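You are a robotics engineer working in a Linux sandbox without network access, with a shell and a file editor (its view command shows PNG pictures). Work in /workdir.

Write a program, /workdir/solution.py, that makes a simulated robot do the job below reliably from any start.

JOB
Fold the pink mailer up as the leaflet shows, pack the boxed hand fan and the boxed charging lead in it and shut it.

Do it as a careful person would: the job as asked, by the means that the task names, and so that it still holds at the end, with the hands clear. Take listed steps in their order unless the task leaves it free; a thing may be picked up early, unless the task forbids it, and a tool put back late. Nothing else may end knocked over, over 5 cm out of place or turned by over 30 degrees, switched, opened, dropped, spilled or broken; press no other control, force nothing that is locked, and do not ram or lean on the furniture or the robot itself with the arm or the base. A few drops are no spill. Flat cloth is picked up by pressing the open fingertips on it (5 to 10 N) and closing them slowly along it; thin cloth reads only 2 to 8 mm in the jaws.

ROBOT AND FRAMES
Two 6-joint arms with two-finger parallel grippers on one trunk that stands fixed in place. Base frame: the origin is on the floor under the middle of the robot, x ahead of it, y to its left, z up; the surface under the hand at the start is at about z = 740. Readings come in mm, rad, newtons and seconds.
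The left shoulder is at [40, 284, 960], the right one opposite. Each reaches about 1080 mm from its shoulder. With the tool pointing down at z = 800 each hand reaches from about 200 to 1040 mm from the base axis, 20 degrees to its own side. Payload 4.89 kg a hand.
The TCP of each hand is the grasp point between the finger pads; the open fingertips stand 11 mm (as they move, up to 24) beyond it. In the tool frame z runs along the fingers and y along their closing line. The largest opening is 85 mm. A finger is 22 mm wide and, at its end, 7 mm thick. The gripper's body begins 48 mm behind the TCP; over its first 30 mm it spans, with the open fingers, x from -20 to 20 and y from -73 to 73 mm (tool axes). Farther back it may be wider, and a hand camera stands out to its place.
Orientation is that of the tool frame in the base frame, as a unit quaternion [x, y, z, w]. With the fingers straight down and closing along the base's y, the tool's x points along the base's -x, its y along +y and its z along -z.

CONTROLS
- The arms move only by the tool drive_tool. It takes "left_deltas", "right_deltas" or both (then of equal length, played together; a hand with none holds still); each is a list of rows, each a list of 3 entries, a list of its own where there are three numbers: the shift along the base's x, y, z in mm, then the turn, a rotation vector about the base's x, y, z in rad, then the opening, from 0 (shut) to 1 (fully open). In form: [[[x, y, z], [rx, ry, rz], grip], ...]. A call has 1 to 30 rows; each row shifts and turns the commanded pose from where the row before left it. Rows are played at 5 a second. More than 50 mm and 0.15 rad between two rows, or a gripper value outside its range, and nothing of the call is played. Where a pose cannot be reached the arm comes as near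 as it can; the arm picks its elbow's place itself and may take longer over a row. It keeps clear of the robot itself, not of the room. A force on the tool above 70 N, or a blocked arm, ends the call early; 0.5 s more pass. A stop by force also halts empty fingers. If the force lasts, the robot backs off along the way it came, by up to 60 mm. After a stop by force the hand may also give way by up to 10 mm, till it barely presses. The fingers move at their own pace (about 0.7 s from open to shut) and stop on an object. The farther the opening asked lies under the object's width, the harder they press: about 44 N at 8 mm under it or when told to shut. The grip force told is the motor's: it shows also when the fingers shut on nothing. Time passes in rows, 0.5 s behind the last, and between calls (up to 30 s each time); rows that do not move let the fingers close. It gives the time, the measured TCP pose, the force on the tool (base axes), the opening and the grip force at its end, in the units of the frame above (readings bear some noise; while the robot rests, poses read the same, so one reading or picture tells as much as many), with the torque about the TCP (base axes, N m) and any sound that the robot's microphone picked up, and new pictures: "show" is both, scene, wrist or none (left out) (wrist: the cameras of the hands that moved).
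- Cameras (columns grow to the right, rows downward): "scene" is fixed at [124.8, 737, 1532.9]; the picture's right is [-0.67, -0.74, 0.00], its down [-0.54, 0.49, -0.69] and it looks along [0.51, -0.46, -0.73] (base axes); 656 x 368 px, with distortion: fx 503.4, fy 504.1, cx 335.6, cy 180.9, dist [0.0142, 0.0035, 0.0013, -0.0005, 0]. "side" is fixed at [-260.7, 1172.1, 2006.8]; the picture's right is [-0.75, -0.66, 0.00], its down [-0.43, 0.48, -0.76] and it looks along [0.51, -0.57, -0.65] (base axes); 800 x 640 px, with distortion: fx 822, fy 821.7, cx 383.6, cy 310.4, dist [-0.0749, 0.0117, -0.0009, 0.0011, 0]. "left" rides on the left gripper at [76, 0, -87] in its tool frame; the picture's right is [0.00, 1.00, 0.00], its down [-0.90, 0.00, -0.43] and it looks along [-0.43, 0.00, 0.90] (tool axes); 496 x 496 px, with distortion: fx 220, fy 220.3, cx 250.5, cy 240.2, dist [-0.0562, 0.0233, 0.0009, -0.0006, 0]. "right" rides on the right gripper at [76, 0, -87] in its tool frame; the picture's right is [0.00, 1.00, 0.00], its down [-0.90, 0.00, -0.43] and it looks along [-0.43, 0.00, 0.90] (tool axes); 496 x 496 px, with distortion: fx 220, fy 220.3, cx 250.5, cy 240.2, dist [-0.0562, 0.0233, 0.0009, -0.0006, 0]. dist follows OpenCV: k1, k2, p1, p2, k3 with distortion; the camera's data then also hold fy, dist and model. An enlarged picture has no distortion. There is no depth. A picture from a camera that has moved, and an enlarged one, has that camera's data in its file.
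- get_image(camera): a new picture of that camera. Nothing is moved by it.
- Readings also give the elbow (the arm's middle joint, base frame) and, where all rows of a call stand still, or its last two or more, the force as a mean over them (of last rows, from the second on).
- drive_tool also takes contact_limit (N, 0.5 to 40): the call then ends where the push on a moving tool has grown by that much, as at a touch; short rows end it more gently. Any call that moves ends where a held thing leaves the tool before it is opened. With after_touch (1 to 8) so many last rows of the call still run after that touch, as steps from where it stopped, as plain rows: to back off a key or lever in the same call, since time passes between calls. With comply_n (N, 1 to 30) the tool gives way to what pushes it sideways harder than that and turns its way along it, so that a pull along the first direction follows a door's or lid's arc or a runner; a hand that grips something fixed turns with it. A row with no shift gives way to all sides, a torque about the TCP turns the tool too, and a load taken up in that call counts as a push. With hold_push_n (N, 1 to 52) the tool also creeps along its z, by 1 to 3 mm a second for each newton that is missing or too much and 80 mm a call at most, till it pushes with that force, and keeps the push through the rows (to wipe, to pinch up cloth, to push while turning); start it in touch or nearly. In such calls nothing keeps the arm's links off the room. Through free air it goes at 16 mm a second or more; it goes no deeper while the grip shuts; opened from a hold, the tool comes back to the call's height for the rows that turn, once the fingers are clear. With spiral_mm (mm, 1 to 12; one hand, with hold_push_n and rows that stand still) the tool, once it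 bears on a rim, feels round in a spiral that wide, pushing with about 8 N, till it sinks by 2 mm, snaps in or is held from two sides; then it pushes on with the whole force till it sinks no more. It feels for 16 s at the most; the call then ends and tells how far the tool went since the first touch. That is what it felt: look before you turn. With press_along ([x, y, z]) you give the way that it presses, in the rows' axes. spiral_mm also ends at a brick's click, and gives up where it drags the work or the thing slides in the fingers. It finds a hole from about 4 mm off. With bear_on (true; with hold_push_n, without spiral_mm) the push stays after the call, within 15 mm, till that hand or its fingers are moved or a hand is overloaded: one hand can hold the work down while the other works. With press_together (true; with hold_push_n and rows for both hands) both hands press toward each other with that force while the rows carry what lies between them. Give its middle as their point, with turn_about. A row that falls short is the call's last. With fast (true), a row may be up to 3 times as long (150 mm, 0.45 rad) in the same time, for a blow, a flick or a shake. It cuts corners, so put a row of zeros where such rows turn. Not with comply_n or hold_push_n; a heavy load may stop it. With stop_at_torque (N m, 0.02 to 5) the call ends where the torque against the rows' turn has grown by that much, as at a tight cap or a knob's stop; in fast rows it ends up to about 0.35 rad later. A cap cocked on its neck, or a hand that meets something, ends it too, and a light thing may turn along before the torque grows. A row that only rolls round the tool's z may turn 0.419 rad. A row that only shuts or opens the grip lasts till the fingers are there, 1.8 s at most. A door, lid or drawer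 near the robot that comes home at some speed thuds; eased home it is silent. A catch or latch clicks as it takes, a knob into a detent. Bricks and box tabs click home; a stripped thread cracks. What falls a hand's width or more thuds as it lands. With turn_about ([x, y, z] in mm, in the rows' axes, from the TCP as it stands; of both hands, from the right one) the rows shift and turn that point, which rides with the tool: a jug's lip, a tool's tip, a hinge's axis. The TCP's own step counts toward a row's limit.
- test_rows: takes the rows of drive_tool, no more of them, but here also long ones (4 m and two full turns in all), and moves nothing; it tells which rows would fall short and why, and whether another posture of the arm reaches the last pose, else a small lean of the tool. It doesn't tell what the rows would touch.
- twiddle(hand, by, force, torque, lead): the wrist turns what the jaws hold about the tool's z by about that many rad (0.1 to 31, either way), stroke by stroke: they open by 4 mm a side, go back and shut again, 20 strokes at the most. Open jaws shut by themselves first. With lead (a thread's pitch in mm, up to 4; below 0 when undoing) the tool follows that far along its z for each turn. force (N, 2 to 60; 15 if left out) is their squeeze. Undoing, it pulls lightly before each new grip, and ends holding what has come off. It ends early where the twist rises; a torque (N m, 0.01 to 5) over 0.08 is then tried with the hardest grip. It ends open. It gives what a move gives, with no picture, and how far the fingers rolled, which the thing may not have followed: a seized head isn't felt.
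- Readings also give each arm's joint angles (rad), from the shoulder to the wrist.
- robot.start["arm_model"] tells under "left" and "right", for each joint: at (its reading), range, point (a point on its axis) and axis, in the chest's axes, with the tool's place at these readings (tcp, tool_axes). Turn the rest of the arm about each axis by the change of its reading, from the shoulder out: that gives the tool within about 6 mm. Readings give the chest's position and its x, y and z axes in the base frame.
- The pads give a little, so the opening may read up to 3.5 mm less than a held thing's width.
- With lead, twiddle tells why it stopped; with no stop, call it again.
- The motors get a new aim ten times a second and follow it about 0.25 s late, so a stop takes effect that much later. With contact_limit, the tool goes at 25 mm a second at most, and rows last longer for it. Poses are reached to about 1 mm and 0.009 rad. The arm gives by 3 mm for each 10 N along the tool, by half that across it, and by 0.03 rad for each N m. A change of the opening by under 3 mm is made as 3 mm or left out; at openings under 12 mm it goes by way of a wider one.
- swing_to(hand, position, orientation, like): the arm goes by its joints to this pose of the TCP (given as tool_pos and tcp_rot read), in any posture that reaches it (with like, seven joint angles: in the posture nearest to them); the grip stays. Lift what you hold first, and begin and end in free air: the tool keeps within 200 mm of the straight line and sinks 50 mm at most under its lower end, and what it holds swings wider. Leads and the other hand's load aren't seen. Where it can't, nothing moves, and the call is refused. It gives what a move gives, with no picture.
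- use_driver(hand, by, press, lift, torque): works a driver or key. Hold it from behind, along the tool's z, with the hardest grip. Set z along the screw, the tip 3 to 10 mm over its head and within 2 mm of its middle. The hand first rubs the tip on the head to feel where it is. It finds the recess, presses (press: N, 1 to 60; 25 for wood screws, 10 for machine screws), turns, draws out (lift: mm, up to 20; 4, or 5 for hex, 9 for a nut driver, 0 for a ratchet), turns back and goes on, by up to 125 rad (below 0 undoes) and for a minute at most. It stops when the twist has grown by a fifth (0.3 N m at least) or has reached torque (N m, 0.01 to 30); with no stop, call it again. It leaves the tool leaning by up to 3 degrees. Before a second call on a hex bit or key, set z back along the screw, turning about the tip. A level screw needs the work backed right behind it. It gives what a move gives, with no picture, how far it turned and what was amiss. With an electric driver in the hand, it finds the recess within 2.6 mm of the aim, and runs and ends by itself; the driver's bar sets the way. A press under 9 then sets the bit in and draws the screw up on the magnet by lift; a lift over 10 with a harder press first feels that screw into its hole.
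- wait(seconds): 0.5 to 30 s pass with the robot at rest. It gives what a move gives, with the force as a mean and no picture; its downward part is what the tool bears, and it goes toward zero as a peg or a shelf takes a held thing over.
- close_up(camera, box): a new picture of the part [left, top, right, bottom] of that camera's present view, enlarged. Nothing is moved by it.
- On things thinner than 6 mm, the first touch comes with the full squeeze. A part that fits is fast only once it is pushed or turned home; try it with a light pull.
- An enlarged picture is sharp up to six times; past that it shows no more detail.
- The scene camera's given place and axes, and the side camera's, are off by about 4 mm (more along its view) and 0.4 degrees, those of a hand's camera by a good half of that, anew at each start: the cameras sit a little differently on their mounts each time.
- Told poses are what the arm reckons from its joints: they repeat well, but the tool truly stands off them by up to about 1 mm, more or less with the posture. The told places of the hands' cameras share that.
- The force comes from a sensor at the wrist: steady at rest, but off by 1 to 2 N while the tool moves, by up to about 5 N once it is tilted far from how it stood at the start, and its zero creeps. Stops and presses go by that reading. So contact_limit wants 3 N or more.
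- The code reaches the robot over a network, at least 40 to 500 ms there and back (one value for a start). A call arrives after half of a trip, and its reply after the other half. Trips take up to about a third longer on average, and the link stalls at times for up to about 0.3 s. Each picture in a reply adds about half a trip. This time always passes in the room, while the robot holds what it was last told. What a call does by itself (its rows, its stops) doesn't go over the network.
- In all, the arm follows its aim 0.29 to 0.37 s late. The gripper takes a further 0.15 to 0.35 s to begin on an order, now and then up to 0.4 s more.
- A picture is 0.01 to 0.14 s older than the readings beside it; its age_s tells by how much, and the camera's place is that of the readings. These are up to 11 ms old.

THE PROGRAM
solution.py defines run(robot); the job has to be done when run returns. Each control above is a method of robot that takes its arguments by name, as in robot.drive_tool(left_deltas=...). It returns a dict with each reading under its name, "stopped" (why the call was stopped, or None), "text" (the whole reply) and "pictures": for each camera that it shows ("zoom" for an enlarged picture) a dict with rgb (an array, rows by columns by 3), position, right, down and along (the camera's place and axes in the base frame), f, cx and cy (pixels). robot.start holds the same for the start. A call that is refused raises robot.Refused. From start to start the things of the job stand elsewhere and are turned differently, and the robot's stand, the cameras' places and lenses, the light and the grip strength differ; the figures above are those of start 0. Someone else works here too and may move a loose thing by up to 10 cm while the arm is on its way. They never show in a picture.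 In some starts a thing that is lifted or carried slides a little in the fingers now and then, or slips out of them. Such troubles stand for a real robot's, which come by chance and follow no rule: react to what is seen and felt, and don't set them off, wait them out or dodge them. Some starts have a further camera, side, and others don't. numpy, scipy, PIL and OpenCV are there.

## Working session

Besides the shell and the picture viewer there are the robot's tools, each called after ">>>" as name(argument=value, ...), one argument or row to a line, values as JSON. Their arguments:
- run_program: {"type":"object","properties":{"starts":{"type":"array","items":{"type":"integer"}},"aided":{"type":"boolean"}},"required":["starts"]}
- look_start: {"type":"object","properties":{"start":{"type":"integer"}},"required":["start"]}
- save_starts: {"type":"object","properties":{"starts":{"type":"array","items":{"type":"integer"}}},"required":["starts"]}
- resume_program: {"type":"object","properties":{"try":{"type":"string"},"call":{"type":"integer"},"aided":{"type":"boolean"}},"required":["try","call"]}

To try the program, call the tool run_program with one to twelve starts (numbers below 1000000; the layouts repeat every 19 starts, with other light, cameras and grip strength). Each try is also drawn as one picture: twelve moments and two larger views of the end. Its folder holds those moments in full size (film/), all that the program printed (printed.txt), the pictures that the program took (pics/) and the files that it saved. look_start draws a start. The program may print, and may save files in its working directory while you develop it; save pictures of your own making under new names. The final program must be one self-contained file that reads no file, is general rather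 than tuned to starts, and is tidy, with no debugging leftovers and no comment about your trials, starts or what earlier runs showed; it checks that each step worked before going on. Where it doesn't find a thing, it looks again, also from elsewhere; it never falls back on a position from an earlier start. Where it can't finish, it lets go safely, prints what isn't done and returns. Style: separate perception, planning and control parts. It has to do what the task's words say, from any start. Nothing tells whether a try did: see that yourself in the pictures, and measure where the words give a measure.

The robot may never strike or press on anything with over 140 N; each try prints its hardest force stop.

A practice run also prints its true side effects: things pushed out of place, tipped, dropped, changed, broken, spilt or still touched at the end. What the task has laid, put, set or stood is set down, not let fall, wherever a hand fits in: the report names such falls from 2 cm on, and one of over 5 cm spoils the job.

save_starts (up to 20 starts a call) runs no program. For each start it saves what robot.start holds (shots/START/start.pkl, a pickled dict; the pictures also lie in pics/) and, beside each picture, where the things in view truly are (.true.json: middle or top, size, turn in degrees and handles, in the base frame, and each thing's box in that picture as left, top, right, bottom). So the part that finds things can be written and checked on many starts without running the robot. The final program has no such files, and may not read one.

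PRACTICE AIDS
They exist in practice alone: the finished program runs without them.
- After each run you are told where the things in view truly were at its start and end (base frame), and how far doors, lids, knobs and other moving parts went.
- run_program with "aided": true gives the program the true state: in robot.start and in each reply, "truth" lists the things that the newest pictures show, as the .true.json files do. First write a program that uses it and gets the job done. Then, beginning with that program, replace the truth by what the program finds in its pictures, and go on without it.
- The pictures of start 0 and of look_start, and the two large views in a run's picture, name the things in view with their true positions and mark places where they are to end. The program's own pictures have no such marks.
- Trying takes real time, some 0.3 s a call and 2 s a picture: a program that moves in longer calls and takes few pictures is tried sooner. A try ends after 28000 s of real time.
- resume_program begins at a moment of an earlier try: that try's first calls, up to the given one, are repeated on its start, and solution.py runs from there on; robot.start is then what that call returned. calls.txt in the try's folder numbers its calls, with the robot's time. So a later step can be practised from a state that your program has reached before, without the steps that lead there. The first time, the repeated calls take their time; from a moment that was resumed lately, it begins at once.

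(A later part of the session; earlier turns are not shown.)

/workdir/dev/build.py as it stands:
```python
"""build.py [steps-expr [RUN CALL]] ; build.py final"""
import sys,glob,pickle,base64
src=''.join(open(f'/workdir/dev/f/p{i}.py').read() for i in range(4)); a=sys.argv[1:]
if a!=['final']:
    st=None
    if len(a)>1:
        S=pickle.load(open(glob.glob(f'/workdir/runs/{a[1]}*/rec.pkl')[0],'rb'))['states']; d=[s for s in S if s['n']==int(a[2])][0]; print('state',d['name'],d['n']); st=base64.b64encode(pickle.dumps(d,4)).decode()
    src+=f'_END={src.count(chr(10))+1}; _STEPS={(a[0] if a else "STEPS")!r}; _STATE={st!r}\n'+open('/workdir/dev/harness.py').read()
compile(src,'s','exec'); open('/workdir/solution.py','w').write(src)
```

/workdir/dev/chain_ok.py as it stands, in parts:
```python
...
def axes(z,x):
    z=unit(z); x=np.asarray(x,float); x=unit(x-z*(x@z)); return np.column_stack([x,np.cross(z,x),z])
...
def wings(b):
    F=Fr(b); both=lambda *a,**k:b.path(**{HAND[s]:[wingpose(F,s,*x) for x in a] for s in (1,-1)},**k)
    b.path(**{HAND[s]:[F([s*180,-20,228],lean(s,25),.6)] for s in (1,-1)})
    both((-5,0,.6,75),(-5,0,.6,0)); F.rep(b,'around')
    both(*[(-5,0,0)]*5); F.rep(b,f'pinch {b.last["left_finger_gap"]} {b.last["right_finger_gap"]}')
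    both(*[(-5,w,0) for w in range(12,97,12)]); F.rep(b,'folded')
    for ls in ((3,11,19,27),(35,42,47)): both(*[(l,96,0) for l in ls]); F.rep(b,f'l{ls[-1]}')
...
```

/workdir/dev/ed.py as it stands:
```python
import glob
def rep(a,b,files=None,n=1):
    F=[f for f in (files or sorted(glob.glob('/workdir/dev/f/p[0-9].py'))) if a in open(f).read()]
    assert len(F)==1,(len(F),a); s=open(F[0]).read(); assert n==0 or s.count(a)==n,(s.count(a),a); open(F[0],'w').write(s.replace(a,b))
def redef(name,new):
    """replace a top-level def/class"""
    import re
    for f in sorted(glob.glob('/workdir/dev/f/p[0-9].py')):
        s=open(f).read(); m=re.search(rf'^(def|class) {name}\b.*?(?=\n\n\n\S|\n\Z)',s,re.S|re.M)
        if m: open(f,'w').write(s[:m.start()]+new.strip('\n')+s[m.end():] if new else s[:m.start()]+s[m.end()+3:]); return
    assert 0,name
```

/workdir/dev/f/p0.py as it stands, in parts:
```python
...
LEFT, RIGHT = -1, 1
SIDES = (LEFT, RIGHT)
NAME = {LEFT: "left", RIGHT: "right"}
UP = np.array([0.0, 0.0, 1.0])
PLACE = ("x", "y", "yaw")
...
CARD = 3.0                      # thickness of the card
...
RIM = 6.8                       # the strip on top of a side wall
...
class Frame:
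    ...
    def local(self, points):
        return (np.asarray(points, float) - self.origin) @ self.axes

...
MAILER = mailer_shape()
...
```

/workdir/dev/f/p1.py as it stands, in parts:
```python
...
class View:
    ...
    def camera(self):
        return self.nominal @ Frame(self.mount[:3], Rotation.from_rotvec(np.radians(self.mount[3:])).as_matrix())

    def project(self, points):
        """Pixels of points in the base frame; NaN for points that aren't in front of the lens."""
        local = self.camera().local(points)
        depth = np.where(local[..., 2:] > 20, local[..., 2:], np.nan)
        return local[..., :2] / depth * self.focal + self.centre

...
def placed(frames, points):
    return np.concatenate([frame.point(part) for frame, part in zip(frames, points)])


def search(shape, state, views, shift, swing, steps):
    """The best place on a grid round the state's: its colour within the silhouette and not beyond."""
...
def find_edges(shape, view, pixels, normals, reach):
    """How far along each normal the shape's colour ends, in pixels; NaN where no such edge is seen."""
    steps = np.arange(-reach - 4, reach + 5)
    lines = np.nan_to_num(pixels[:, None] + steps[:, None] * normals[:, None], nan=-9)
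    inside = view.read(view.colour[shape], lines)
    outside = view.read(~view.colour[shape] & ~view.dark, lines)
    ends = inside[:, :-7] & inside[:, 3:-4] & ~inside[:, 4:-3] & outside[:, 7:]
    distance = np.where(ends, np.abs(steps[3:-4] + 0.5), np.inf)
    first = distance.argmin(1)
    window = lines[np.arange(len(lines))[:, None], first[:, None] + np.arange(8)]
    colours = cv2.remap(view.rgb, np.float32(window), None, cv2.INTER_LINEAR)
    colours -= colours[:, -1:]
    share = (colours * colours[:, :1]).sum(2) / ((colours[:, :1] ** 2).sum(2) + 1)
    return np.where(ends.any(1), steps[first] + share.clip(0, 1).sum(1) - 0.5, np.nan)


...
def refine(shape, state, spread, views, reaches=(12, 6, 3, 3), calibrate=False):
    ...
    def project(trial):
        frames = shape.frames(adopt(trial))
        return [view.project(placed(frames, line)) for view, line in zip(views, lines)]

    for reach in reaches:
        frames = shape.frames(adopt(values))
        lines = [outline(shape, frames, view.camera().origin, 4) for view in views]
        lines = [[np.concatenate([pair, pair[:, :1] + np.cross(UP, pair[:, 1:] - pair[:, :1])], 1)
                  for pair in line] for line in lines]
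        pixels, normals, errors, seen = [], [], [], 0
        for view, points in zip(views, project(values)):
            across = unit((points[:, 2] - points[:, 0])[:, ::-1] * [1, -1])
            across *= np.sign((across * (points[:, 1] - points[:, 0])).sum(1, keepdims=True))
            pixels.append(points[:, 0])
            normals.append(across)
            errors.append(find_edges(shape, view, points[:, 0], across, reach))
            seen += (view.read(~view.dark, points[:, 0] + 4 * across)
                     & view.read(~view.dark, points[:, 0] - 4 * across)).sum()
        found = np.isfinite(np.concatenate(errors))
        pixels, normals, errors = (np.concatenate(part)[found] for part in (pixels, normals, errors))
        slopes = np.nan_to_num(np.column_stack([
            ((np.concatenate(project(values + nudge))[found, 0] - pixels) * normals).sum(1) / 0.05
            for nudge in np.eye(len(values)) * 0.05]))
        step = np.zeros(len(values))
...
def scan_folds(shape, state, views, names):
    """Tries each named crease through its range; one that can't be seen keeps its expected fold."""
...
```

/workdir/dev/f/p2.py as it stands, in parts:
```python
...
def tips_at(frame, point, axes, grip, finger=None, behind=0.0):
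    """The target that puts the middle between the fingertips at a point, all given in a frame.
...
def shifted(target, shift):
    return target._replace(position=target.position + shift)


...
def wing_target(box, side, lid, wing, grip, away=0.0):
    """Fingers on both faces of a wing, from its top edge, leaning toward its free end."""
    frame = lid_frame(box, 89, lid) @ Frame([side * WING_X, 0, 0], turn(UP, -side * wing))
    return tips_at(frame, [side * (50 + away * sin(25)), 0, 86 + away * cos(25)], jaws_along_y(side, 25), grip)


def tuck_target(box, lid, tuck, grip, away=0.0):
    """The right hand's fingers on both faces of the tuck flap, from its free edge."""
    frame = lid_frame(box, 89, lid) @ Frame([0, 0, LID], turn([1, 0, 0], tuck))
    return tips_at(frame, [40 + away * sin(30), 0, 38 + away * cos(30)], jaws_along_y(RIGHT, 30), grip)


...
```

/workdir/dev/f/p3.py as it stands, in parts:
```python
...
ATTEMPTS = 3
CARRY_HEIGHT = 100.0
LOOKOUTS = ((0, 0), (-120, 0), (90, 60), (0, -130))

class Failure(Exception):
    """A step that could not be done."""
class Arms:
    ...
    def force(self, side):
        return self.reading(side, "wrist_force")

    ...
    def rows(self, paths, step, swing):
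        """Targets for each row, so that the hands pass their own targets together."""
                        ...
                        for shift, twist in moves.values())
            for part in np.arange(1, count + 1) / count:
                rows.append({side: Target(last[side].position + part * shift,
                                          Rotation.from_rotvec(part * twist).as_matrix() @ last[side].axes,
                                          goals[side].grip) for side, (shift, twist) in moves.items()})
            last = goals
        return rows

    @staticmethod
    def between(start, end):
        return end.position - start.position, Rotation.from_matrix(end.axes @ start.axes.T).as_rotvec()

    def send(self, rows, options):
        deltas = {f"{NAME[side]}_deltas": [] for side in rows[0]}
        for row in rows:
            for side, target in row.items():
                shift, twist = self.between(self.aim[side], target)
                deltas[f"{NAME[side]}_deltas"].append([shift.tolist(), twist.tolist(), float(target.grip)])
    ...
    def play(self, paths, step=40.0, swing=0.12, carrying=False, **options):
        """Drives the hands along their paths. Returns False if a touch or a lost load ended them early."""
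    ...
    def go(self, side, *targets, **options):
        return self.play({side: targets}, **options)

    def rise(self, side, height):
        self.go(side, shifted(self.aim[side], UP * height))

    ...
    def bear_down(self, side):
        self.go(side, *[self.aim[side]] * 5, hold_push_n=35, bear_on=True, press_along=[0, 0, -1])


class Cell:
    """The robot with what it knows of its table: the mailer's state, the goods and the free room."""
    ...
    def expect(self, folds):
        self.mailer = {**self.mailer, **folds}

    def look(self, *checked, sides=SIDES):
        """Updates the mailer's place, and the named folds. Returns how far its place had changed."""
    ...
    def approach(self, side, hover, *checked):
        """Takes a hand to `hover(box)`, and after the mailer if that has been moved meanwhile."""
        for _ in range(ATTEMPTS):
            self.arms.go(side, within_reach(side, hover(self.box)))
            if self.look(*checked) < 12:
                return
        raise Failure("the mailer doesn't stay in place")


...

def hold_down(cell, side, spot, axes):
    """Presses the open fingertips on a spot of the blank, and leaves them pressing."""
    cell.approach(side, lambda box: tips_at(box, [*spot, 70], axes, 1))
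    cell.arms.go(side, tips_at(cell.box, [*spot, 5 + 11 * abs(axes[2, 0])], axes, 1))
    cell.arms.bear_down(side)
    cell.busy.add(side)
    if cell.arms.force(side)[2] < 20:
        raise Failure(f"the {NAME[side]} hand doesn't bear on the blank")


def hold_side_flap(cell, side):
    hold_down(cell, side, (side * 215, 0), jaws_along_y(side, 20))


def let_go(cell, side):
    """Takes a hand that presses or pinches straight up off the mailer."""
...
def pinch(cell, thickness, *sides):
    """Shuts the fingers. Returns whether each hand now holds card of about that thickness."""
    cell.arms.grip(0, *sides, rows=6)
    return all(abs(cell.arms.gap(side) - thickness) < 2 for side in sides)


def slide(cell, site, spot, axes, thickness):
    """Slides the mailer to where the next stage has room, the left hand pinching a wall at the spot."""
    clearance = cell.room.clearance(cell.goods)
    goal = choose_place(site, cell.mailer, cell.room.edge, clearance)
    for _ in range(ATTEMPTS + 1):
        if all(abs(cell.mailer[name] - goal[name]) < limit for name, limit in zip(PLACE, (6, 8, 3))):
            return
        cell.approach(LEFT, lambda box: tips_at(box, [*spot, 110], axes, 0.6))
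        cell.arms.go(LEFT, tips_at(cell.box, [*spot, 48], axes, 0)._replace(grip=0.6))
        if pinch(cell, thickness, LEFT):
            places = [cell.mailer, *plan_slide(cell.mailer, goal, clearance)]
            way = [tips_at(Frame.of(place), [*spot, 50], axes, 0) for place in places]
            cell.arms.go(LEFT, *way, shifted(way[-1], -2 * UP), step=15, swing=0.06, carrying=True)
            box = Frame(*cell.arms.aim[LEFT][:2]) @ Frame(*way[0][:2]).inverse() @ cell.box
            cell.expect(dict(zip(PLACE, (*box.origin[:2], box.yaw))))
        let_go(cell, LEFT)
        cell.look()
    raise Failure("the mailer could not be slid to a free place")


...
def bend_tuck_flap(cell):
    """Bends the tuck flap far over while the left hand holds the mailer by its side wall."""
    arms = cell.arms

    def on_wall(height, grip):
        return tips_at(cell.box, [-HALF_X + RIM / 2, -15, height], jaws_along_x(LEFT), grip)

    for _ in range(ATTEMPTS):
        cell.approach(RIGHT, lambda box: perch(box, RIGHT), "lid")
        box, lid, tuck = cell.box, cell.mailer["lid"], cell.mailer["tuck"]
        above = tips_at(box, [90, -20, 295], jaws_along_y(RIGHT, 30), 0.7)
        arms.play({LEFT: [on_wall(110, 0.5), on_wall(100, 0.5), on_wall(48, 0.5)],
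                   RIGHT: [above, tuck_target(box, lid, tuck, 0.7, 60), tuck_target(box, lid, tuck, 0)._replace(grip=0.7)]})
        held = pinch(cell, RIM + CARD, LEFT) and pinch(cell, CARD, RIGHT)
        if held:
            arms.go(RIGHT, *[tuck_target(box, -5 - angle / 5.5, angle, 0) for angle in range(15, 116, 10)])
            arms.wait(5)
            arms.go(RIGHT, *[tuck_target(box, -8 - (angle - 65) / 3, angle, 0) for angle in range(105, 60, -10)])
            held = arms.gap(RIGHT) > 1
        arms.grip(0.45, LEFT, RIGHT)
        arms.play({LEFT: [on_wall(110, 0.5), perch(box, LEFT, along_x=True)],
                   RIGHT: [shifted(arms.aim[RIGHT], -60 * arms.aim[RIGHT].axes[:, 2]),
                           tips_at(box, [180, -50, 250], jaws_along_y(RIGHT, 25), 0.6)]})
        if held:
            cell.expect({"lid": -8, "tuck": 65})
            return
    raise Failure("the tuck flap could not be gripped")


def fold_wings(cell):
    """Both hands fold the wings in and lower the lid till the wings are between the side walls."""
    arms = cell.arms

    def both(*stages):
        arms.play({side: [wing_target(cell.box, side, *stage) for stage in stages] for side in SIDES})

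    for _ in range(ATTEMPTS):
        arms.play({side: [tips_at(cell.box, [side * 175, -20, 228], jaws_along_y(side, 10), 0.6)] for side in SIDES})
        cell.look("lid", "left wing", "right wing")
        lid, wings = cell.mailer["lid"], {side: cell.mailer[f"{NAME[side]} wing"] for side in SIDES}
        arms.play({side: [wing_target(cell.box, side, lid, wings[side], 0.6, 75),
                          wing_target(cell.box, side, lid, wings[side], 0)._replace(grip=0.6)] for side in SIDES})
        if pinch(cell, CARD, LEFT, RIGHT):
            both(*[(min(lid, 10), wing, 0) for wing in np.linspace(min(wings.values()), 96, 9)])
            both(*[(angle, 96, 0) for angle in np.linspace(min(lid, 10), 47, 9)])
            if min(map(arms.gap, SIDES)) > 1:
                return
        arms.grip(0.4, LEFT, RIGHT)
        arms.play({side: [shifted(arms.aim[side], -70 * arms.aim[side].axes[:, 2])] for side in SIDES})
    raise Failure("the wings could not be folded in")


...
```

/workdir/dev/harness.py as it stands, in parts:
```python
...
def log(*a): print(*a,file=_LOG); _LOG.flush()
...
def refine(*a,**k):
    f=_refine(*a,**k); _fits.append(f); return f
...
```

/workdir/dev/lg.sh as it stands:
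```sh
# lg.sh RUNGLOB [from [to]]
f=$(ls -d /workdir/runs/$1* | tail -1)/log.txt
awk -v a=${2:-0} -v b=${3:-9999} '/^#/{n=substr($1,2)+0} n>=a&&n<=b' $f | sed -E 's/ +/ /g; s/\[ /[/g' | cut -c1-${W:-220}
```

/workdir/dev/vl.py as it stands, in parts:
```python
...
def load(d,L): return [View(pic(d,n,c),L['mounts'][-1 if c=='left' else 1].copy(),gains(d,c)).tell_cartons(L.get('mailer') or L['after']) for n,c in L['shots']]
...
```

View /workdir/pics/a.png

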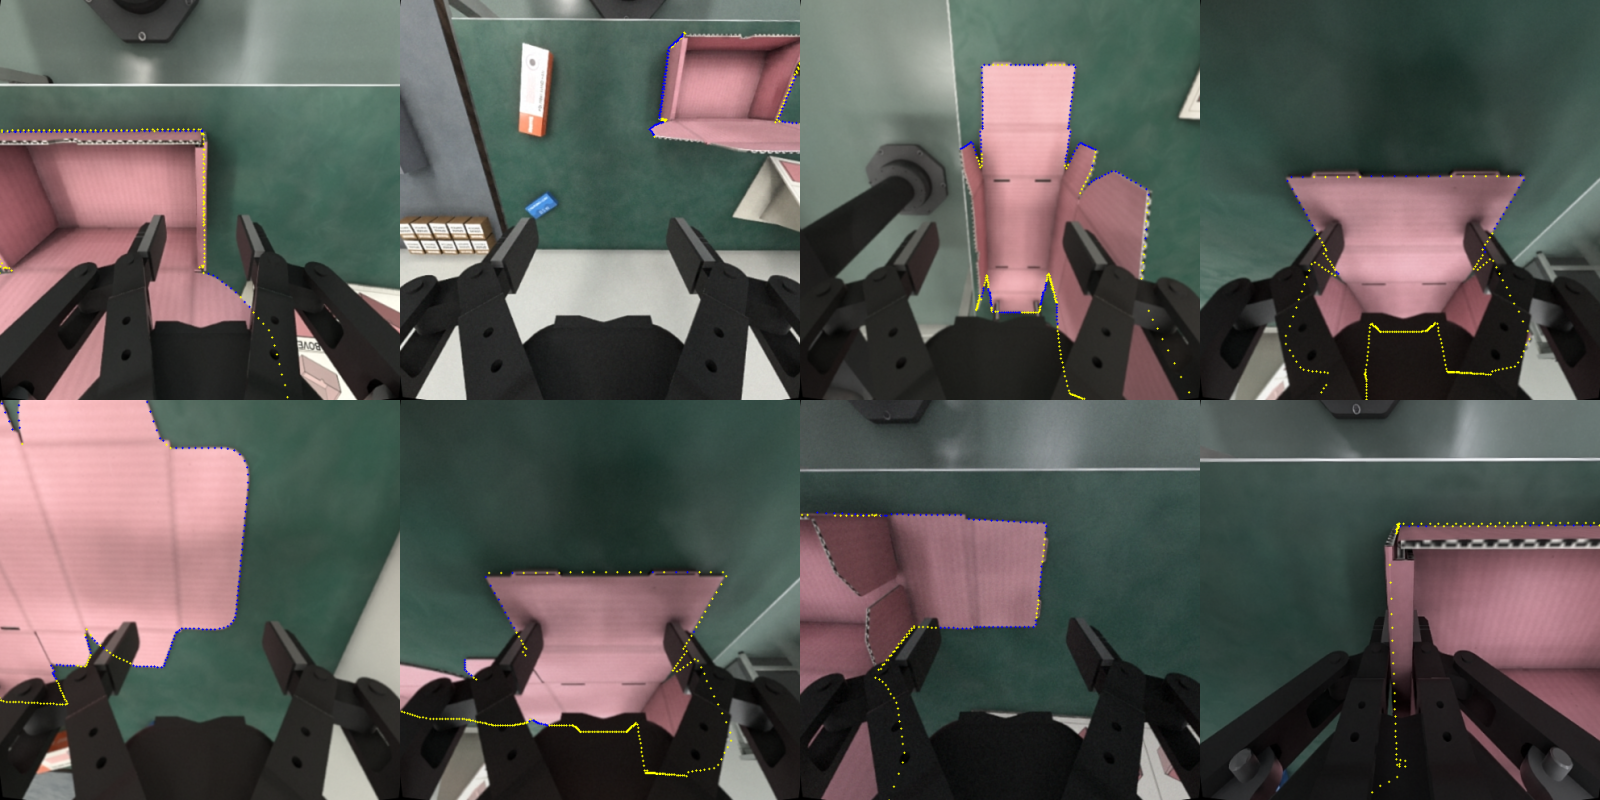

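```bash
cd /workdir/dev; cp -r f v/049; python3 - <<'E'
from ed import *
rep('''                rows = rows[int(re.search(r"row (\\d+)", stop)[1]) - 1:]
''','''                rows = self.rows(self.remainder(rows, int(re.search(r"row (\\d+)", stop)[1])), step, swing)
''')
rep('''    @staticmethod
    def between(start, end):''','''    def remainder(self, rows, stopped_in):
        """The paths still to go after a stop; the hands may have been a few rows behind."""
        def distance(index):
            return sum(np.linalg.norm(self.between(self.aim[side], goal)[0]) for side, goal in rows[index].items())

        nearest = min(range(len(rows))[:stopped_in][:-5:-1], key=distance)
        return {side: [row[side] for row in rows[nearest:]] for side in rows[0]}

    @staticmethod
    def between(start, end):''')
rep('''            pixels.append(points[:, 0])
            normals.append(across)
            errors.append''','''            grain = view.grain(points_in_space[:, :1])
            pixels.append(points[:, 0])
            normals.append(across / grain)
            across *= grain
            errors.append''')
rep('''        for view, points in zip(views, project(values)):
''','''        for view, line, points in zip(views, lines, project(values)):
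''')
rep('''view.grain(points_in_space[:, :1])''','''view.grain(placed(frames, line)[:, :1])''')
rep('''    @staticmethod
    def read(image, pixels):''','''    def grain(self, points):
        """The unit of a fit's errors at the points, in pixels: one pixel, or a millimetre if that is more."""
        return (self.focal[0] / self.camera().local(points)[..., 2].clip(20)).clip(1)

    @staticmethod
    def read(image, pixels):''')
rep('''the shape's colour ends, in pixels; NaN''','''the shape's colour ends, in its lengths; NaN''')
E
cat > t5.py <<'E'
from vl import *
import collections
T=collections.defaultdict(list)
for d in sorted(sum((glob.glob(f'/workdir/runs/{p}*') for p in sys.argv[1:]),[])):
    R=pickle.load(open(d+'/rec.pkl','rb'))
    if 'lock' in open(d+'/printed.txt').read(): continue
    for L in R['looks']:
        V=load(d,L); ch=L['checked']; b=dict(L['before'])
        loose={n:3.0 for n in b if n.endswith(("front", "back", "lid","tuck","ear")) and b[n]}; loose.update(dict.fromkeys(ch,6.0))
        st=scan_folds(MAILER,b,V,ch); f=refine(MAILER,st,{"x": 4, "y": 4, "yaw": 2, **loose},V); a=f.state
        T[' '.join(x.split(':')[0] for x in L['by'])+str(len(V))].append([f.share,f.convincing,*[a[k]-L['truth'][k] for k in PLACE],*[L['after'][k]-L['truth'][k] for k in PLACE],max([0]+[abs(a[k]-L['after'][k]) for k in ch])])
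for k,v in T.items():
    v=np.array(v,float); print(k,len(v),'share %.2f %.2f'%(v[:,0].min(),v[:,0].mean()),v[:,1].min(),'max',np.abs(v[:,2:5]).max(0),np.abs(v[:,5:8]).max(0),'rms',np.sqrt((v[:,2:5]**2).mean(0)),np.sqrt((v[:,5:8]**2).mean(0)),round(v[:,8].max(),1))
E
python3 t5.py 045 049
```

```text
approach hold_down2 39 share 0.73 0.86 1.0 max [2.  2.  0.7] [1.9 2.1 0.7] rms [0.7 0.8 0.3] [0.7 0.7 0.3] 0.0
approach pry2 51 share 0.61 0.85 1.0 max [3.  3.2 0.7] [2.8 3.7 0.7] rms [0.9 1.  0.3] [0.9 1.2 0.4] 0.0
fold_front_wall run2 15 share 0.84 0.87 1.0 max [1.7 1.2 0.6] [1.8 1.3 0.6] rms [0.8 0.8 0.3] [0.8 0.7 0.3] 0.7
approach slide2 23 share 0.68 0.80 1.0 max [1.6 1.7 0.6] [1.6 1.9 0.6] rms [0.7 1.  0.3] [0.8 1.  0.3] 0.0
slide run2 13 share 0.67 0.78 1.0 max [2.3 1.6 0.5] [2.3 1.6 0.5] rms [0.9 0.9 0.3] [0.9 0.9 0.3] 0.0
fold_back_wall run2 13 share 0.61 0.69 1.0 max [1.1 1.3 0.6] [1.1 1.3 0.6] rms [0.6 0.6 0.3] [0.6 0.6 0.3] 0.9
fold_ears fold_all_ears2 26 share 0.73 0.87 1.0 max [1.6 1.4 0.7] [1.6 1.4 0.8] rms [0.7 0.7 0.4] [0.7 0.7 0.4] 2.2
square_walls fold_all_ears2 13 share 0.86 0.93 1.0 max [1.7 1.6 0.7] [1.7 1.7 0.7] rms [0.7 0.8 0.4] [0.7 1.  0.4] 2.1
inspect fold_side_wall2 8 share 0.78 0.88 1.0 max [1.3 1.6 0.7] [1.  1.9 0.7] rms [0.6 0.9 0.4] [0.6 1.2 0.4] 1.0
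fold_side_walls run2 10 share 0.84 0.91 1.0 max [0.9 0.9 0.5] [0.9 0.9 0.5] rms [0.6 0.5 0.4] [0.6 0.5 0.4] 0.5
slide make_room_to_pack2 10 share 0.72 0.77 1.0 max [1.1 1.8 0.9] [1.  1.8 0.9] rms [0.6 1.1 0.4] [0.6 1.  0.4] 0.0
pack pack_lead1 20 share 0.74 0.87 1.0 max [2.  1.3 0.8] [2.  1.3 0.8] rms [1.  0.7 0.5] [1.1 0.7 0.5] 0.0
put_in pack1 20 share 0.85 0.88 1.0 max [1.9 1.3 0.8] [2.  1.3 0.8] rms [1.1 0.8 0.5] [1.1 0.8 0.5] 0.0
pack_lead run1 10 share 0.85 0.87 1.0 max [2.1 1.4 0.8] [2.1 1.4 0.8] rms [1.1 0.8 0.5] [1.1 0.8 0.5] 0.0
pack pack_fan1 21 share 0.83 0.87 1.0 max [2.  1.3 0.9] [2.  1.3 0.9] rms [1.  0.8 0.5] [1.  0.8 0.5] 0.0
approach bend_tuck_flap2 10 share 0.83 0.86 1.0 max [1.2 1.3 0.6] [1.2 1.5 0.6] rms [0.6 0.7 0.4] [0.6 0.8 0.4] 0.6
fold_wings shut_lid2 10 share 0.76 0.82 1.0 max [1.5 1.7 0.6] [1.5 1.7 0.6] rms [0.8 0.8 0.4] [0.8 0.8 0.4] 0.4
shut_lid run2 10 share 0.80 0.82 1.0 max [1.1 1.9 0.6] [1.1 1.9 0.6] rms [0.6 0.8 0.3] [0.6 0.8 0.3] 0.0
wall_angle fold_side_wall2 15 share 0.78 0.88 1.0 max [1.7 1.5 0.7] [1.7 1.8 0.8] rms [0.9 0.7 0.4] [1.  0.8 0.4] 0.6
```

```bash
cd /workdir; for r in runs/04[359]_*; do grep -E "(fan|lead|leaflet)\[" $r/log.txt | grep -vE "carry|pick_up|release|pack_lead|^#[1-8] " | sed -E 's/ +/ /g; s/\[ /[/g; s/[LR]\[[^g]*g[0-9.]+//g' | cut -c1-90 | tr '\n' ';' | sed -E 's/ [a-zA-Z]+=-?[0-9]+//g' | cut -c1-420; echo " <$(basename $r)"; done; W=150 bash dev/lg.sh 049_start115 284 298
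```

```text
#206 414 make_room_to_pack:1405  leaflet[861 712 873 -89 0];#287 564 pack:1259  fan[652 184 761 -90 0];#311 623 fold_wings:1342   fan[646 183 761 -90 0];#313 630 leave_wing:1353  lead[701 181 752 -90 0];
 <043_start11
#257 459 sight_carton:1180 fan[483 -298 758 -160 0];#301 529 pack:1259  fan[622 89 761 -91 0];#324 577 fold_wings:1341   fan[621 86 761 -90 0] lead[675 86 752 90 0];#325 581 fold_wings:1342   fan[618 87 761 -91 0];#330 597 leave_wing:1353  fan[614 86 761 -91 0] lead[672 86 752 89 0];
 <043_start13
#267 509 pack:1259  fan[627 90 761 -90 0];#290 559 fold_wings:1341   fan[626 87 761 -90 0];#296 580 leave_wing:1353  fan[623 88 761 -91 0];
 <043_start4
#317 550 fold_wings:1553   fan[626 92 761 90 0] lead[676 92 753 90 0];#318 554 fold_wings:1554   fan[620 93 761 90 0];#323 570 leave_wing:1565  fan[617 91 761 90 0] lead[672 92 752 90 0];
 <045_start0
 <045_start1
 <045_start10
#207 410 travel:1348  leaflet[807 682 873 -80 0];#318 624 fold_wings:1553   fan[642 188 761 90 0];#321 635 leave_wing:1565  fan[639 188 761 89 0] lead[694 187 752 -91 0];
 <045_start12
#357 777 fold_wings:1554   fan[622 91 761 -91 0];
 <045_start3
 <045_start9
#339 643 fold_wings:1554   fan[625 117 761 -89 0];#340 647 fold_wings:1555   fan[622 119 761 -90 0];#345 663 leave_wing:1566  fan[619 120 761 -90 0] lead[675 120 752 -90 0];
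 <049_start115
#327 560 fold_wings:1555   fan[624 91 761 -91 0];#329 566 leave_wing:1566  lead[677 87 752 89 0];
 <049_start116
 <049_start119
#213 453 travel:1349  leaflet[853 590 873 -82 0];#325 693 fold_wings:1555   lead[678 89 753 -91 0];#330 710 leave_wing:1566  fan[623 89 761 -90 0];
 <049_start120
#334 588 leave_wing:1566  fan[623 100 761 -88 0];
 <049_start124
#329 575 fold_wings:1554   fan[627 84 761 -90 0] lead[679 84 752 90 0];#332 586 leave_wing:1566  fan[624 86 761 -91 0];
 <049_start130
#325 612 fold_wings:1554   fan[628 129 761 90 0] lead[681 129 752 89 0];
 <049_start131
#321 568 fold_wings:1555   fan[622 91 761 -90 0];#326 584 leave_wing:1566  lead[676 92 752 90 0];
 <049_start132
#284 534 travel:1349 R[328 96 156][1 0 0]g85.3 
#287 537 pick_up:1391 R[328 96 81][0 0 0]g85.3 fan[756 -211 758 -117 0]
#288 540 pick_up:1392 R[328 97 35][0 0 2]g85.5 fan[812 -223 758 -113 0] !! {'stopped': "stopped in row 2 (right hand): the force on the tool changed b
#289 542 release:1442 R[328 96 36][0 -1 2]g85.3 
#290 544 release:1444 R[328 95 140][1 0 1]g85.3 
 look#292 pack:1451 x1 n99 s0.88 [-0.4 0.5 0.1] 0.1s
#293 548 travel:1349 R[326 96 169][0 1 0]g85.3 
#296 553 travel:1349 R[326 96 169][1 -1 0]g85.3 
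 sight#298 fan i2 [342.9 166.1 18.9] [-23. 0. 0.] [-0.7 -0.1 0.9] n269 s0.95 2.0s
== pick_up after #298
```

```bash
cd /workdir; for r in runs/04[59]_*; do grep -E "sight#" $r/log.txt | awk '$4=="i2"' | sed -E 's/ +/ /g; s/\[ /[/g; s/sight#[0-9]+ //; s/ i2//; s/ n[0-9]+//; s/ [0-9.]+s$//; s/ 0\. +-?(0|180)\. *\]/]/' | grep -E "^ (lead|fan) \[-?[0-9]\." | tr '\n' ';'; echo; done | grep .; W=170 bash dev/lg.sh 049_start132 301 345
```

```text
#302 522 approach:976 R[139 -37 190][1 -1 0]g85.2 
 look#305 approach:977 x1 n241 s0.83 [-0.1 0.9 -0.3] L=-10/-9 0.4s
#306 527 bend_tuck_flap:1522 L[-106 -15 49][0 0 0]g42.8 R[42 92 245][1 -2 0]g59.2 
#307 529 pinch:1030 L[-105 -15 46][0 0 0]g9.5 
#308 532 pinch:1030 R[41 92 240][1 -2 0]g2.8 L=-10
#309 537 bend_tuck_flap:1526 R[41 85 195][-4 -2 7]g2.8 B=86 L=-20 T=113
#310 542 bend_tuck_flap:1527 
#311 544 bend_tuck_flap:1528 R[41 55 225][-2 -1 1]g2.8 B=90 L=-9 T=65
#312 547 bend_tuck_flap:1530 L[-105 -15 48][0 0 0]g38.5 R[42 55 226][-2 -1 0]g38.0 
#313 550 bend_tuck_flap:1531 L[-215 21 190][0 0 0]g84.8 R[180 -52 250][1 -2 -1]g50.8 
== shut the lid after #313
== fold_wings after #313
#314 553 fold_wings:1548 L[-175 -19 228][0 1 0]g50.8 R[176 -22 228][1 -2 0]g50.8 
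 look#317 fold_wings:1549 x1 n296 s0.75 [-0.5 0.6 -0.2] L=-10/-9 lG=1/0 rG=-0/-0 0.8s
#318 557 fold_wings:1551 L[-147 84 164][0 1 0]g50.8 R[148 83 162][2 -2 -1]g50.8 
#319 560 pinch:1030 L[-146 83 160][1 1 0]g2.8 R[146 83 159][2 -2 0]g2.8 L=-11
#320 564 fold_wings:1554 L[-92 36 170][-2 -2 1]g2.8 R[92 34 169][2 0 0]g2.8 rG=96 lG=96
#321 568 fold_wings:1555 L[-92 -32 101][-1 -3 2]g2.8 R[92 -30 100][-1 0 3]g2.8 rI=92 rR=88 fan[622 91 761 -90 0]
#322 570 leave_wing:1565 R[92 -30 100][-2 -1 0]g17.2 rG=89
#323 575 leave_wing:1566 R[191 -69 189][0 -1 0]g16.8 L=45
#324 577 shut_lid:1582 R[25 -31 145][2 -2 0]g79.5 
#325 579 leave_wing:1565 L[-92 -31 100][-1 -2 2]g17.2 L=43 lG=90
#326 584 leave_wing:1566 L[-190 -70 191][0 0 0]g16.8 lead[676 92 752 90 0]
#327 587 shut_lid:1589 R[24 -24 126][0 -2 1]g55.2 L=47 T=108 !! {'stopped': 'stopped in row 9 (right hand): the held thing left the tool; the commanded pose is now the me
#328 588 shut_lid:1589 R[24 -20 127][1 -4 2]g55.2 T=112
#329 591 shut_lid:1589 R[25 -28 111][-1 -1 2]g55.5 L=55
#330 592 shut_lid:1589 R[24 -32 101][0 -1 4]g55.5 L=61
#331 594 shut_lid:1589 R[24 -54 96][0 1 3]g85.2 L=67 T=104
#332 595 shut_lid:1589 R[24 -58 88][-1 0 4]g85.2 L=76 T=101
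#333 596 shut_lid:1589 R[24 -61 83][0 -2 3]g85.2 L=82 T=97
#334 598 shut_lid:1589 R[24 -61 72][1 -2 3]g85.2 L=89 T=90
#335 606 shut_lid:1593 
#336 607 shut_lid:1594 R[24 -61 171][0 -1 0]g85.2 
#337 609 shut_lid:1595 L[-140 -36 190][-1 0 1]g85.2 R[139 -36 190][1 -1 0]g85.2 
#338 612 shut_lid:1598 
 look#341 shut_lid:1599 x1 n266 s0.82 [-0.8 0.4 -0.1] L=90/90? T=90/90? lG=90/89 rG=90/89 1.0s
#342 616 clear_hands:1612 L[-140 -36 191][-1 0 0]g85.2 
#343 617 clear_hands:1614 L[-140 -36 300][0 0 0]g85.2 
#344 619 clear_hands:1612 R[139 -36 190][0 -2 0]g85.2 
#345 621 clear_hands:1614 R[139 -36 299][1 -2 -1]g85.2 
```

```bash
cd /workdir/dev; grep -n "def remainder\|def grain\|def outside_wall\|raised" f/p*.py | head; cd ..; python3 - <<'E'
import glob,re
for r in sorted(glob.glob('runs/04[59]_*')):
    out=[]
    for l in open(r+'/log.txt'):
        m=re.search(r'sight#\d+ (\w+) i2 \[(.*?)\] \[(.*?)\].* s([\d.]+) ',l)
        if m:
            p=[float(x) for x in m[2].split()]
            if abs(p[0])<60: out.append(f"{m[1]}({p[0]:.0f},{p[1]:.0f},{float(m[3].split()[0]):.0f}) s{m[4]}")
    if out: print(r[5:],*out)
E
```

```text
f/p1.py:64:    def grain(self, points):
f/p2.py:155:def outside_wall(box, side, height, grip, tilt=0.0, away=0.0):
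f/p3.py:62:    def remainder(self, rows, stopped_in):
f/p3.py:247:def pry(cell, side, edge, outward, camera, arc, raised=0.0):
f/p3.py:251:    works `raised` above that touch. It ends low beside the edge.
f/p3.py:266:    level = touch - 0.7 + raised
f/p3.py:306:            raised = 1.5 * (attempt % 2)
f/p3.py:307:            pry(cell, LEFT, [-40, -140.5, 0], FRONTWARD, [-1, 0, 0], edge_arc([74], 45), raised)
045_start0 lead(-1,-1,-0) s0.76 lead(-1,35,-0) s0.85 fan(-1,-17,-0) s0.73
045_start12 lead(-0,-1,-0) s0.78 lead(0,37,-0) s0.87 fan(1,-16,0) s0.73
045_start3 lead(-1,0,0) s0.77 lead(-1,35,-0) s0.84 fan(0,-20,-0) s0.74
049_start115 lead(-1,-0,1) s0.85 lead(-1,34,-0) s0.85 fan(-0,-20,0) s0.69
049_start116 lead(0,-1,-0) s0.82 lead(-0,35,-0) s0.83 fan(-1,-17,-0) s0.72
049_start120 lead(-2,-2,0) s0.84 lead(-2,34,0) s0.85 fan(-1,-20,0) s0.70
049_start124 lead(-2,-0,0) s0.82 lead(-2,35,1) s0.85 fan(-0,-19,1) s0.70
049_start130 lead(0,-0,-0) s0.79 lead(0,34,-1) s0.83 fan(0,-19,-1) s0.69
049_start131 lead(-2,-0,0) s0.71 lead(-2,36,0) s0.82 fan(-1,-17,0) s0.69
049_start132 lead(-1,0,-0) s0.75 lead(-2,35,0) s0.83 fan(0,-18,0) s0.75
```

```bash
cd /workdir/dev; python3 - <<'E'
from ed import *
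redef('hold_down','''
def hold_down(cell, side, spot, axes):
    """Presses the open fingertips on a spot of the blank, and leaves them pressing."""
    arms, was_loose = cell.arms, not cell.busy
    for _ in range(ATTEMPTS):
        cell.approach(side, lambda box: tips_at(box, [*spot, 70], axes, 1))
        low = tips_at(cell.box, [*spot, 5 + 11 * abs(axes[2, 0])], axes, 1)
        if arms.go(side, low, contact_limit=BUMP):
            arms.bear_down(side)
            cell.busy.add(side)
            if arms.force(side)[2] > 20 and not (was_loose and cell.look() > MOVED):
                return
        let_go(cell, side)
    raise Failure(f"the {NAME[side]} hand doesn't bear on the blank")
''')
rep('''CARRY_HEIGHT = 100.0
''','''BUMP = 10.0             # newtons: a hand has met something on its way
MOVED = 12.0            # a mailer that is this far from its last place has been moved
CARRY_HEIGHT = 100.0
''')
rep("if self.look(*checked) < 12:","if self.look(*checked) < MOVED:")
rep('''        cell.arms.go(LEFT, tips_at(cell.box, [*spot, 48], axes, 0)._replace(grip=0.6))
        if pinch(cell, thickness, LEFT):
''','''        astride = tips_at(cell.box, [*spot, 48], axes, 0)._replace(grip=0.6)
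        if cell.arms.go(LEFT, astride, contact_limit=BUMP) and pinch(cell, thickness, LEFT):
''')
rep('''        arms.play({LEFT: [on_wall(110, 0.5), on_wall(100, 0.5), on_wall(48, 0.5)],
                   RIGHT: [above, tuck_target(box, lid, tuck, 0.7, 60), tuck_target(box, lid, tuck, 0)._replace(grip=0.7)]})
        held = pinch(cell, RIM + CARD, LEFT) and pinch(cell, CARD, RIGHT)
''','''        arms.play({LEFT: [on_wall(110, 0.5), on_wall(100, 0.5)],
                   RIGHT: [above, tuck_target(box, lid, tuck, 0.7, 60)]})
        astride = {LEFT: [on_wall(48, 0.5)], RIGHT: [tuck_target(box, lid, tuck, 0)._replace(grip=0.7)]}
        held = (arms.play(astride, contact_limit=BUMP)
                and pinch(cell, RIM + CARD, LEFT) and pinch(cell, CARD, RIGHT))
''')
rep('''        arms.play({side: [wing_target(cell.box, side, lid, wings[side], 0.6, 75),
                          wing_target(cell.box, side, lid, wings[side], 0)._replace(grip=0.6)] for side in SIDES})
        if pinch(cell, CARD, LEFT, RIGHT):
''','''        arms.play({side: [wing_target(cell.box, side, lid, wings[side], 0.6, 75)] for side in SIDES})
        astride = {side: [wing_target(cell.box, side, lid, wings[side], 0)._replace(grip=0.6)]
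                   for side in SIDES}
        if arms.play(astride, contact_limit=BUMP) and pinch(cell, CARD, LEFT, RIGHT):
''')
rep('''        self.go(side, shifted(self.aim[side], UP * height))''','''        self.go(side, shifted(self.aim[side], UP * height), step=20)''')
E
cat >> harness.py <<'E'
_FOOL=[]; _approach=Cell.approach
def _approach2(s,*a):
    _approach(s,*a); by=sys._getframe(1).f_code.co_name+' '+sys._getframe(2).f_code.co_name
    if _FOOL and _FOOL[0][0] in by:
        _,dx,dy=_FOOL.pop(0); log('== test fool',dx,dy,f'after #{s.robot.n}'); s.expect({'x':s.mailer['x']+dx,'y':s.mailer['y']+dy})
        s.arms.go(a[0],shifted(s.arms.aim[a[0]],[dx,dy,0]))
Cell.approach=_approach2
def fool(*a): return (('fool',lambda cell:_FOOL.extend(a)),)
E
python3 build.py "fool(('hold_down',70,-60),('slide',26,70),('hold_down',-60,-70),('make_room',-50,-70),('bend_tuck',-40,60))+half(0)+STEPS"
```

```text
(no output)
```

>>> run_program(
  starts=[121,122],
  aided=true,
)

```text
start 121: the program ran to its end; ended at 857 s after 430 calls; force stops 0; side effects: none; picture: runs/050_start121/film.png
truly, at the start (base frame, mm): pink mailer middle [697.0, 121.0, 741.0], turned -81.0 degrees; boxed hand fan middle [688.0, -216.0, 758.0], turned -26.0 degrees; pink mailer inside top [701.0, 121.0, 743.0], turned -81.0 degrees; boxed charging lead middle [835.0, -182.0, 749.0], turned -83.0 degrees; pink mailer left front ear middle [574.0, 238.0, 741.0], turned to -0.0 degrees (shut 90.0, open 0.0); pink mailer left outer wall middle [674.0, 265.0, 741.0], turned to -0.0 degrees (shut 90.0, open 0.0); pink mailer left wall top middle [667.0, 305.0, 741.0], turned to 0.0 degrees (shut 90.0, open 0.0); pink mailer left inner wall middle [661.0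, 345.0, 741.0], turned to 0.0 degrees (shut 90.0, open 0.0); pink mailer front wall middle [595.0, 104.0, 741.0], turned to 0.0 degrees (shut 90.0, open 0.0); electric cross screwdriver middle [613.0, -521.0, 899.0], turned 0.0 degrees; cross screwdriver middle [698.0, -521.0, 841.0], turned 0.0 degrees; pink mailer left back ear middle [777.0, 271.0, 741.0], turned to 0.0 degrees (shut 90.0, open 0.0); way bar (green end pushed in: it drives in; red: o middle [613.0, -526.0, 848.0], slid to 5.0 (shut -5.0, open 5.0); pink mailer right inner wall middle [733.0, -103.0, 741.0], turned to 0.0 degrees (shut 90.0, open 0.0); pink mailer right wall top middle [727.0, -64.0, 741.0], turned to 0.0 degrees (shut 90.0, open 0.0); pink mailer back wall middle [800.0, 137.0, 741.0], turned to -0.0 degrees (shut 90.0, open 0.0)
truly, at the end (base frame, mm): pink mailer middle [648.0, 90.0, 741.0], turned -89.0 degrees; boxed hand fan middle [626.0, 89.0, 761.0], turned -89.0 degrees; pink mailer inside top [652.0, 90.0, 743.0], turned -89.0 degrees; boxed charging lead middle [682.0, 90.0, 752.0], turned -89.0 degrees; pink mailer right front ear middle [613.0, -16.0, 778.0], turned to 89.6 degrees (shut 90.0, open 0.0); pink mailer left front ear middle [609.0, 194.0, 778.0], turned to 89.6 degrees (shut 90.0, open 0.0); pink mailer left wall top middle [646.0, 195.0, 817.0], turned to 89.8 degrees (shut 90.0, open 0.0); pink mailer right wall top middle [650.0, -16.0, 817.0], turned to 88.2 degrees (shut 90.0, open 0.0); pink mailer left lid wing middle [647.0, 187.0, 786.0], turned to 89.2 degrees (shut 90.0, open 0.0); pink mailer right lid wing middle [650.0, -8.0, 786.0], turned to 89.2 degrees (shut 90.0, open 0.0); pink mailer left outer wall middle [646.0, 198.0, 779.0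], turned to 89.6 degrees (shut 90.0, open 0.0); pink mailer right outer wall middle [650.0, -19.0, 779.0], turned to 89.6 degrees (shut 90.0, open 0.0); pink mailer right inner wall middle [650.0, -12.0, 780.0], turned to 91.2 degrees (shut 90.0, open 0.0); pink mailer left inner wall middle [646.0, 191.0, 780.0], turned to 89.7 degrees (shut 90.0, open 0.0); pink mailer front wall middle [581.0, 88.0, 779.0], turned to 89.3 degrees (shut 90.0, open 0.0); pink mailer tuck flap middle [584.0, 88.0, 779.0], turned to 89.2 degrees (shut 90.0, open 0.0)
truly, parts that move: pink mailer left front ear turns from 90 (shut) to 0 (open) degrees: -0 at the start, -30.3 to 153.2 on the way, 89.6 at the end; pink mailer left outer wall turns from 90 (shut) to 0 (open) degrees: -0 at the start, -1.6 to 90.3 on the way, 89.6 at the end; pink mailer left wall top turns from 90 (shut) to 0 (open) degrees: 0 at the start, -0.8 to 99.4 on the way, 89.8 at the end; pink mailer left inner wall turns from 90 (shut) to 0 (open) degrees: 0 at the start, 0 to 109 on the way, 89.7 at the end; pink mailer front wall turns from 90 (shut) to 0 (open) degrees: 0 at the start, 0 to 147.8 on the way, 89.3 at the end; pink mailer left back ear turns from 90 (shut) to 0 (open) degrees: 0 at the start, -36.7 to 151.5 on the way, 89.6 at the end; way bar (green end pushed in: it drives in; red: o slides from -5 (shut) to 5 (open) mm: 5 at the start, 5 to 5 on the way, 5 at the end; pink mailer right inner wall turns from 90 (shut) to 0 (open) degrees: 0 at the start, 0 to 109.8 on the way, 91.2 at the end
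Stopped: the left hand can't reach its target. Not done: shut the lid.
The hands could not be taken clear: the left hand can't reach its target.

start 122: the program ran to its end; ended at 849 s after 429 calls; force stops 0; side effects: none; picture: runs/050_start122/film.png
truly, at the start (base frame, mm): pink mailer middle [661.0, 166.0, 741.0], turned -92.0 degrees; boxed hand fan middle [614.0, -175.0, 758.0], turned -153.0 degrees; pink mailer inside top [665.0, 166.0, 743.0], turned -92.0 degrees; boxed charging lead middle [856.0, -171.0, 749.0], turned -97.0 degrees; pink mailer front wall middle [557.0, 169.0, 741.0], turned to 0.0 degrees (shut 90.0, open 0.0); electric cross screwdriver middle [663.0, -521.0, 899.0], turned 0.0 degrees; pink mailer right inner wall middle [654.0, -61.0, 741.0], turned to 0.0 degrees (shut 90.0, open 0.0); pink mailer left front ear middle [562.0, 304.0, 741.0], turned to -0.0 degrees (shut 90.0, open 0.0); pink mailer right wall top middle [656.0, -20.0, 741.0], turned to 0.0 degrees (shut 90.0, open 0.0); way bar (green end pushed in: it drives in; red: o middle [663.0, -526.0, 848.0], slid to 5.0 (shut -5.0, open 5.0); pink mailer right front ear middle [554.0, 34.0, 741.0], turned to -0.0 degrees (shut 90.0, open 0.0); cross screwdriver middle [748.0, -521.0, 841.0], turned 0.0 degrees; pink mailer left outer wall middle [665.0, 312.0, 741.0], turned to -0.0 degrees (shut 90.0, open 0.0); electric cross screwdriver shaft middle [663.0, -520.0, 795.0], turned to -0.0 degrees (shut 0.0, open 360.0); pink mailer right outer wall middle [657.0, 20.0, 741.0], turned to -0.0 degrees (shut 90.0, open 0.0); pink mailer left wall top middle [667.0, 353.0, 741.0], turned to 0.0 degrees (shut 90.0, open 0.0)
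truly, at the end (base frame, mm): pink mailer middle [677.0, 105.0, 741.0], turned -89.0 degrees; boxed hand fan middle [655.0, 105.0, 761.0], turned -89.0 degrees; pink mailer inside top [681.0, 105.0, 743.0], turned -89.0 degrees; boxed charging lead middle [708.0, 105.0, 752.0], turned -89.0 degrees; pink mailer right wall top middle [678.0, 0.0, 817.0], turned to 88.7 degrees (shut 90.0, open 0.0); pink mailer left wall top middle [676.0, 210.0, 817.0], turned to 88.5 degrees (shut 90.0, open 0.0); pink mailer right lid wing middle [678.0, 7.0, 786.0], turned to 89.2 degrees (shut 90.0, open 0.0); pink mailer left lid wing middle [676.0, 202.0, 786.0], turned to 89.2 degrees (shut 90.0, open 0.0); pink mailer right front ear middle [641.0, -1.0, 778.0], turned to 89.6 degrees (shut 90.0, open 0.0); pink mailer right outer wall middle [678.0, -4.0, 779.0], turned to 89.6 degrees (shut 90.0, open 0.0); pink mailer left front ear middle [639.0, 210.0, 778.0], turned to 89.6 degrees (shut 90.0, open 0.0); pink mailer right inner wall middle [678.0, 3.0, 780.0], turned to 90.8 degrees (shut 90.0, open 0.0); pink mailer left outer wall middle [676.0, 213.0, 779.0], turned to 89.6 degrees (shut 90.0, open 0.0); pink mailer left inner wall middle [676.0, 206.0, 780.0], turned to 91.0 degrees (shut 90.0, open 0.0); pink mailer lid middle [677.0, 105.0, 815.0], turned to 90.6 degrees (shut 90.0, open 0.0); pink mailer right back ear middle [714.0, 0.0, 777.0], turned to 89.6 degrees (shut 90.0, open 0.0)
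truly, parts that move: pink mailer front wall turns from 90 (shut) to 0 (open) degrees: 0 at the start, 0 to 147.2 on the way, 89.4 at the end; pink mailer right inner wall turns from 90 (shut) to 0 (open) degrees: 0 at the start, 0 to 109.6 on the way, 90.8 at the end; pink mailer left front ear turns from 90 (shut) to 0 (open) degrees: -0 at the start, -27.9 to 153.5 on the way, 89.6 at the end; pink mailer right wall top turns from 90 (shut) to 0 (open) degrees: 0 at the start, -0.8 to 98.5 on the way, 88.7 at the end; way bar (green end pushed in: it drives in; red: o slides from -5 (shut) to 5 (open) mm: 5 at the start, 5 to 5 on the way, 5 at the end; pink mailer right front ear turns from 90 (shut) to 0 (open) degrees: -0 at the start, -27.9 to 154 on the way, 89.6 at the end; pink mailer left outer wall turns from 90 (shut) to 0 (open) degrees: -0 at the start, -1 to 90.3 on the way, 89.6 at the end; electric cross screwdriver shaft turns from 0 (shut) to 360 (open) degrees: -0 at the start, -0 to -0 on the way, -0 at the end
The mailer is folded, packed and shut.
```

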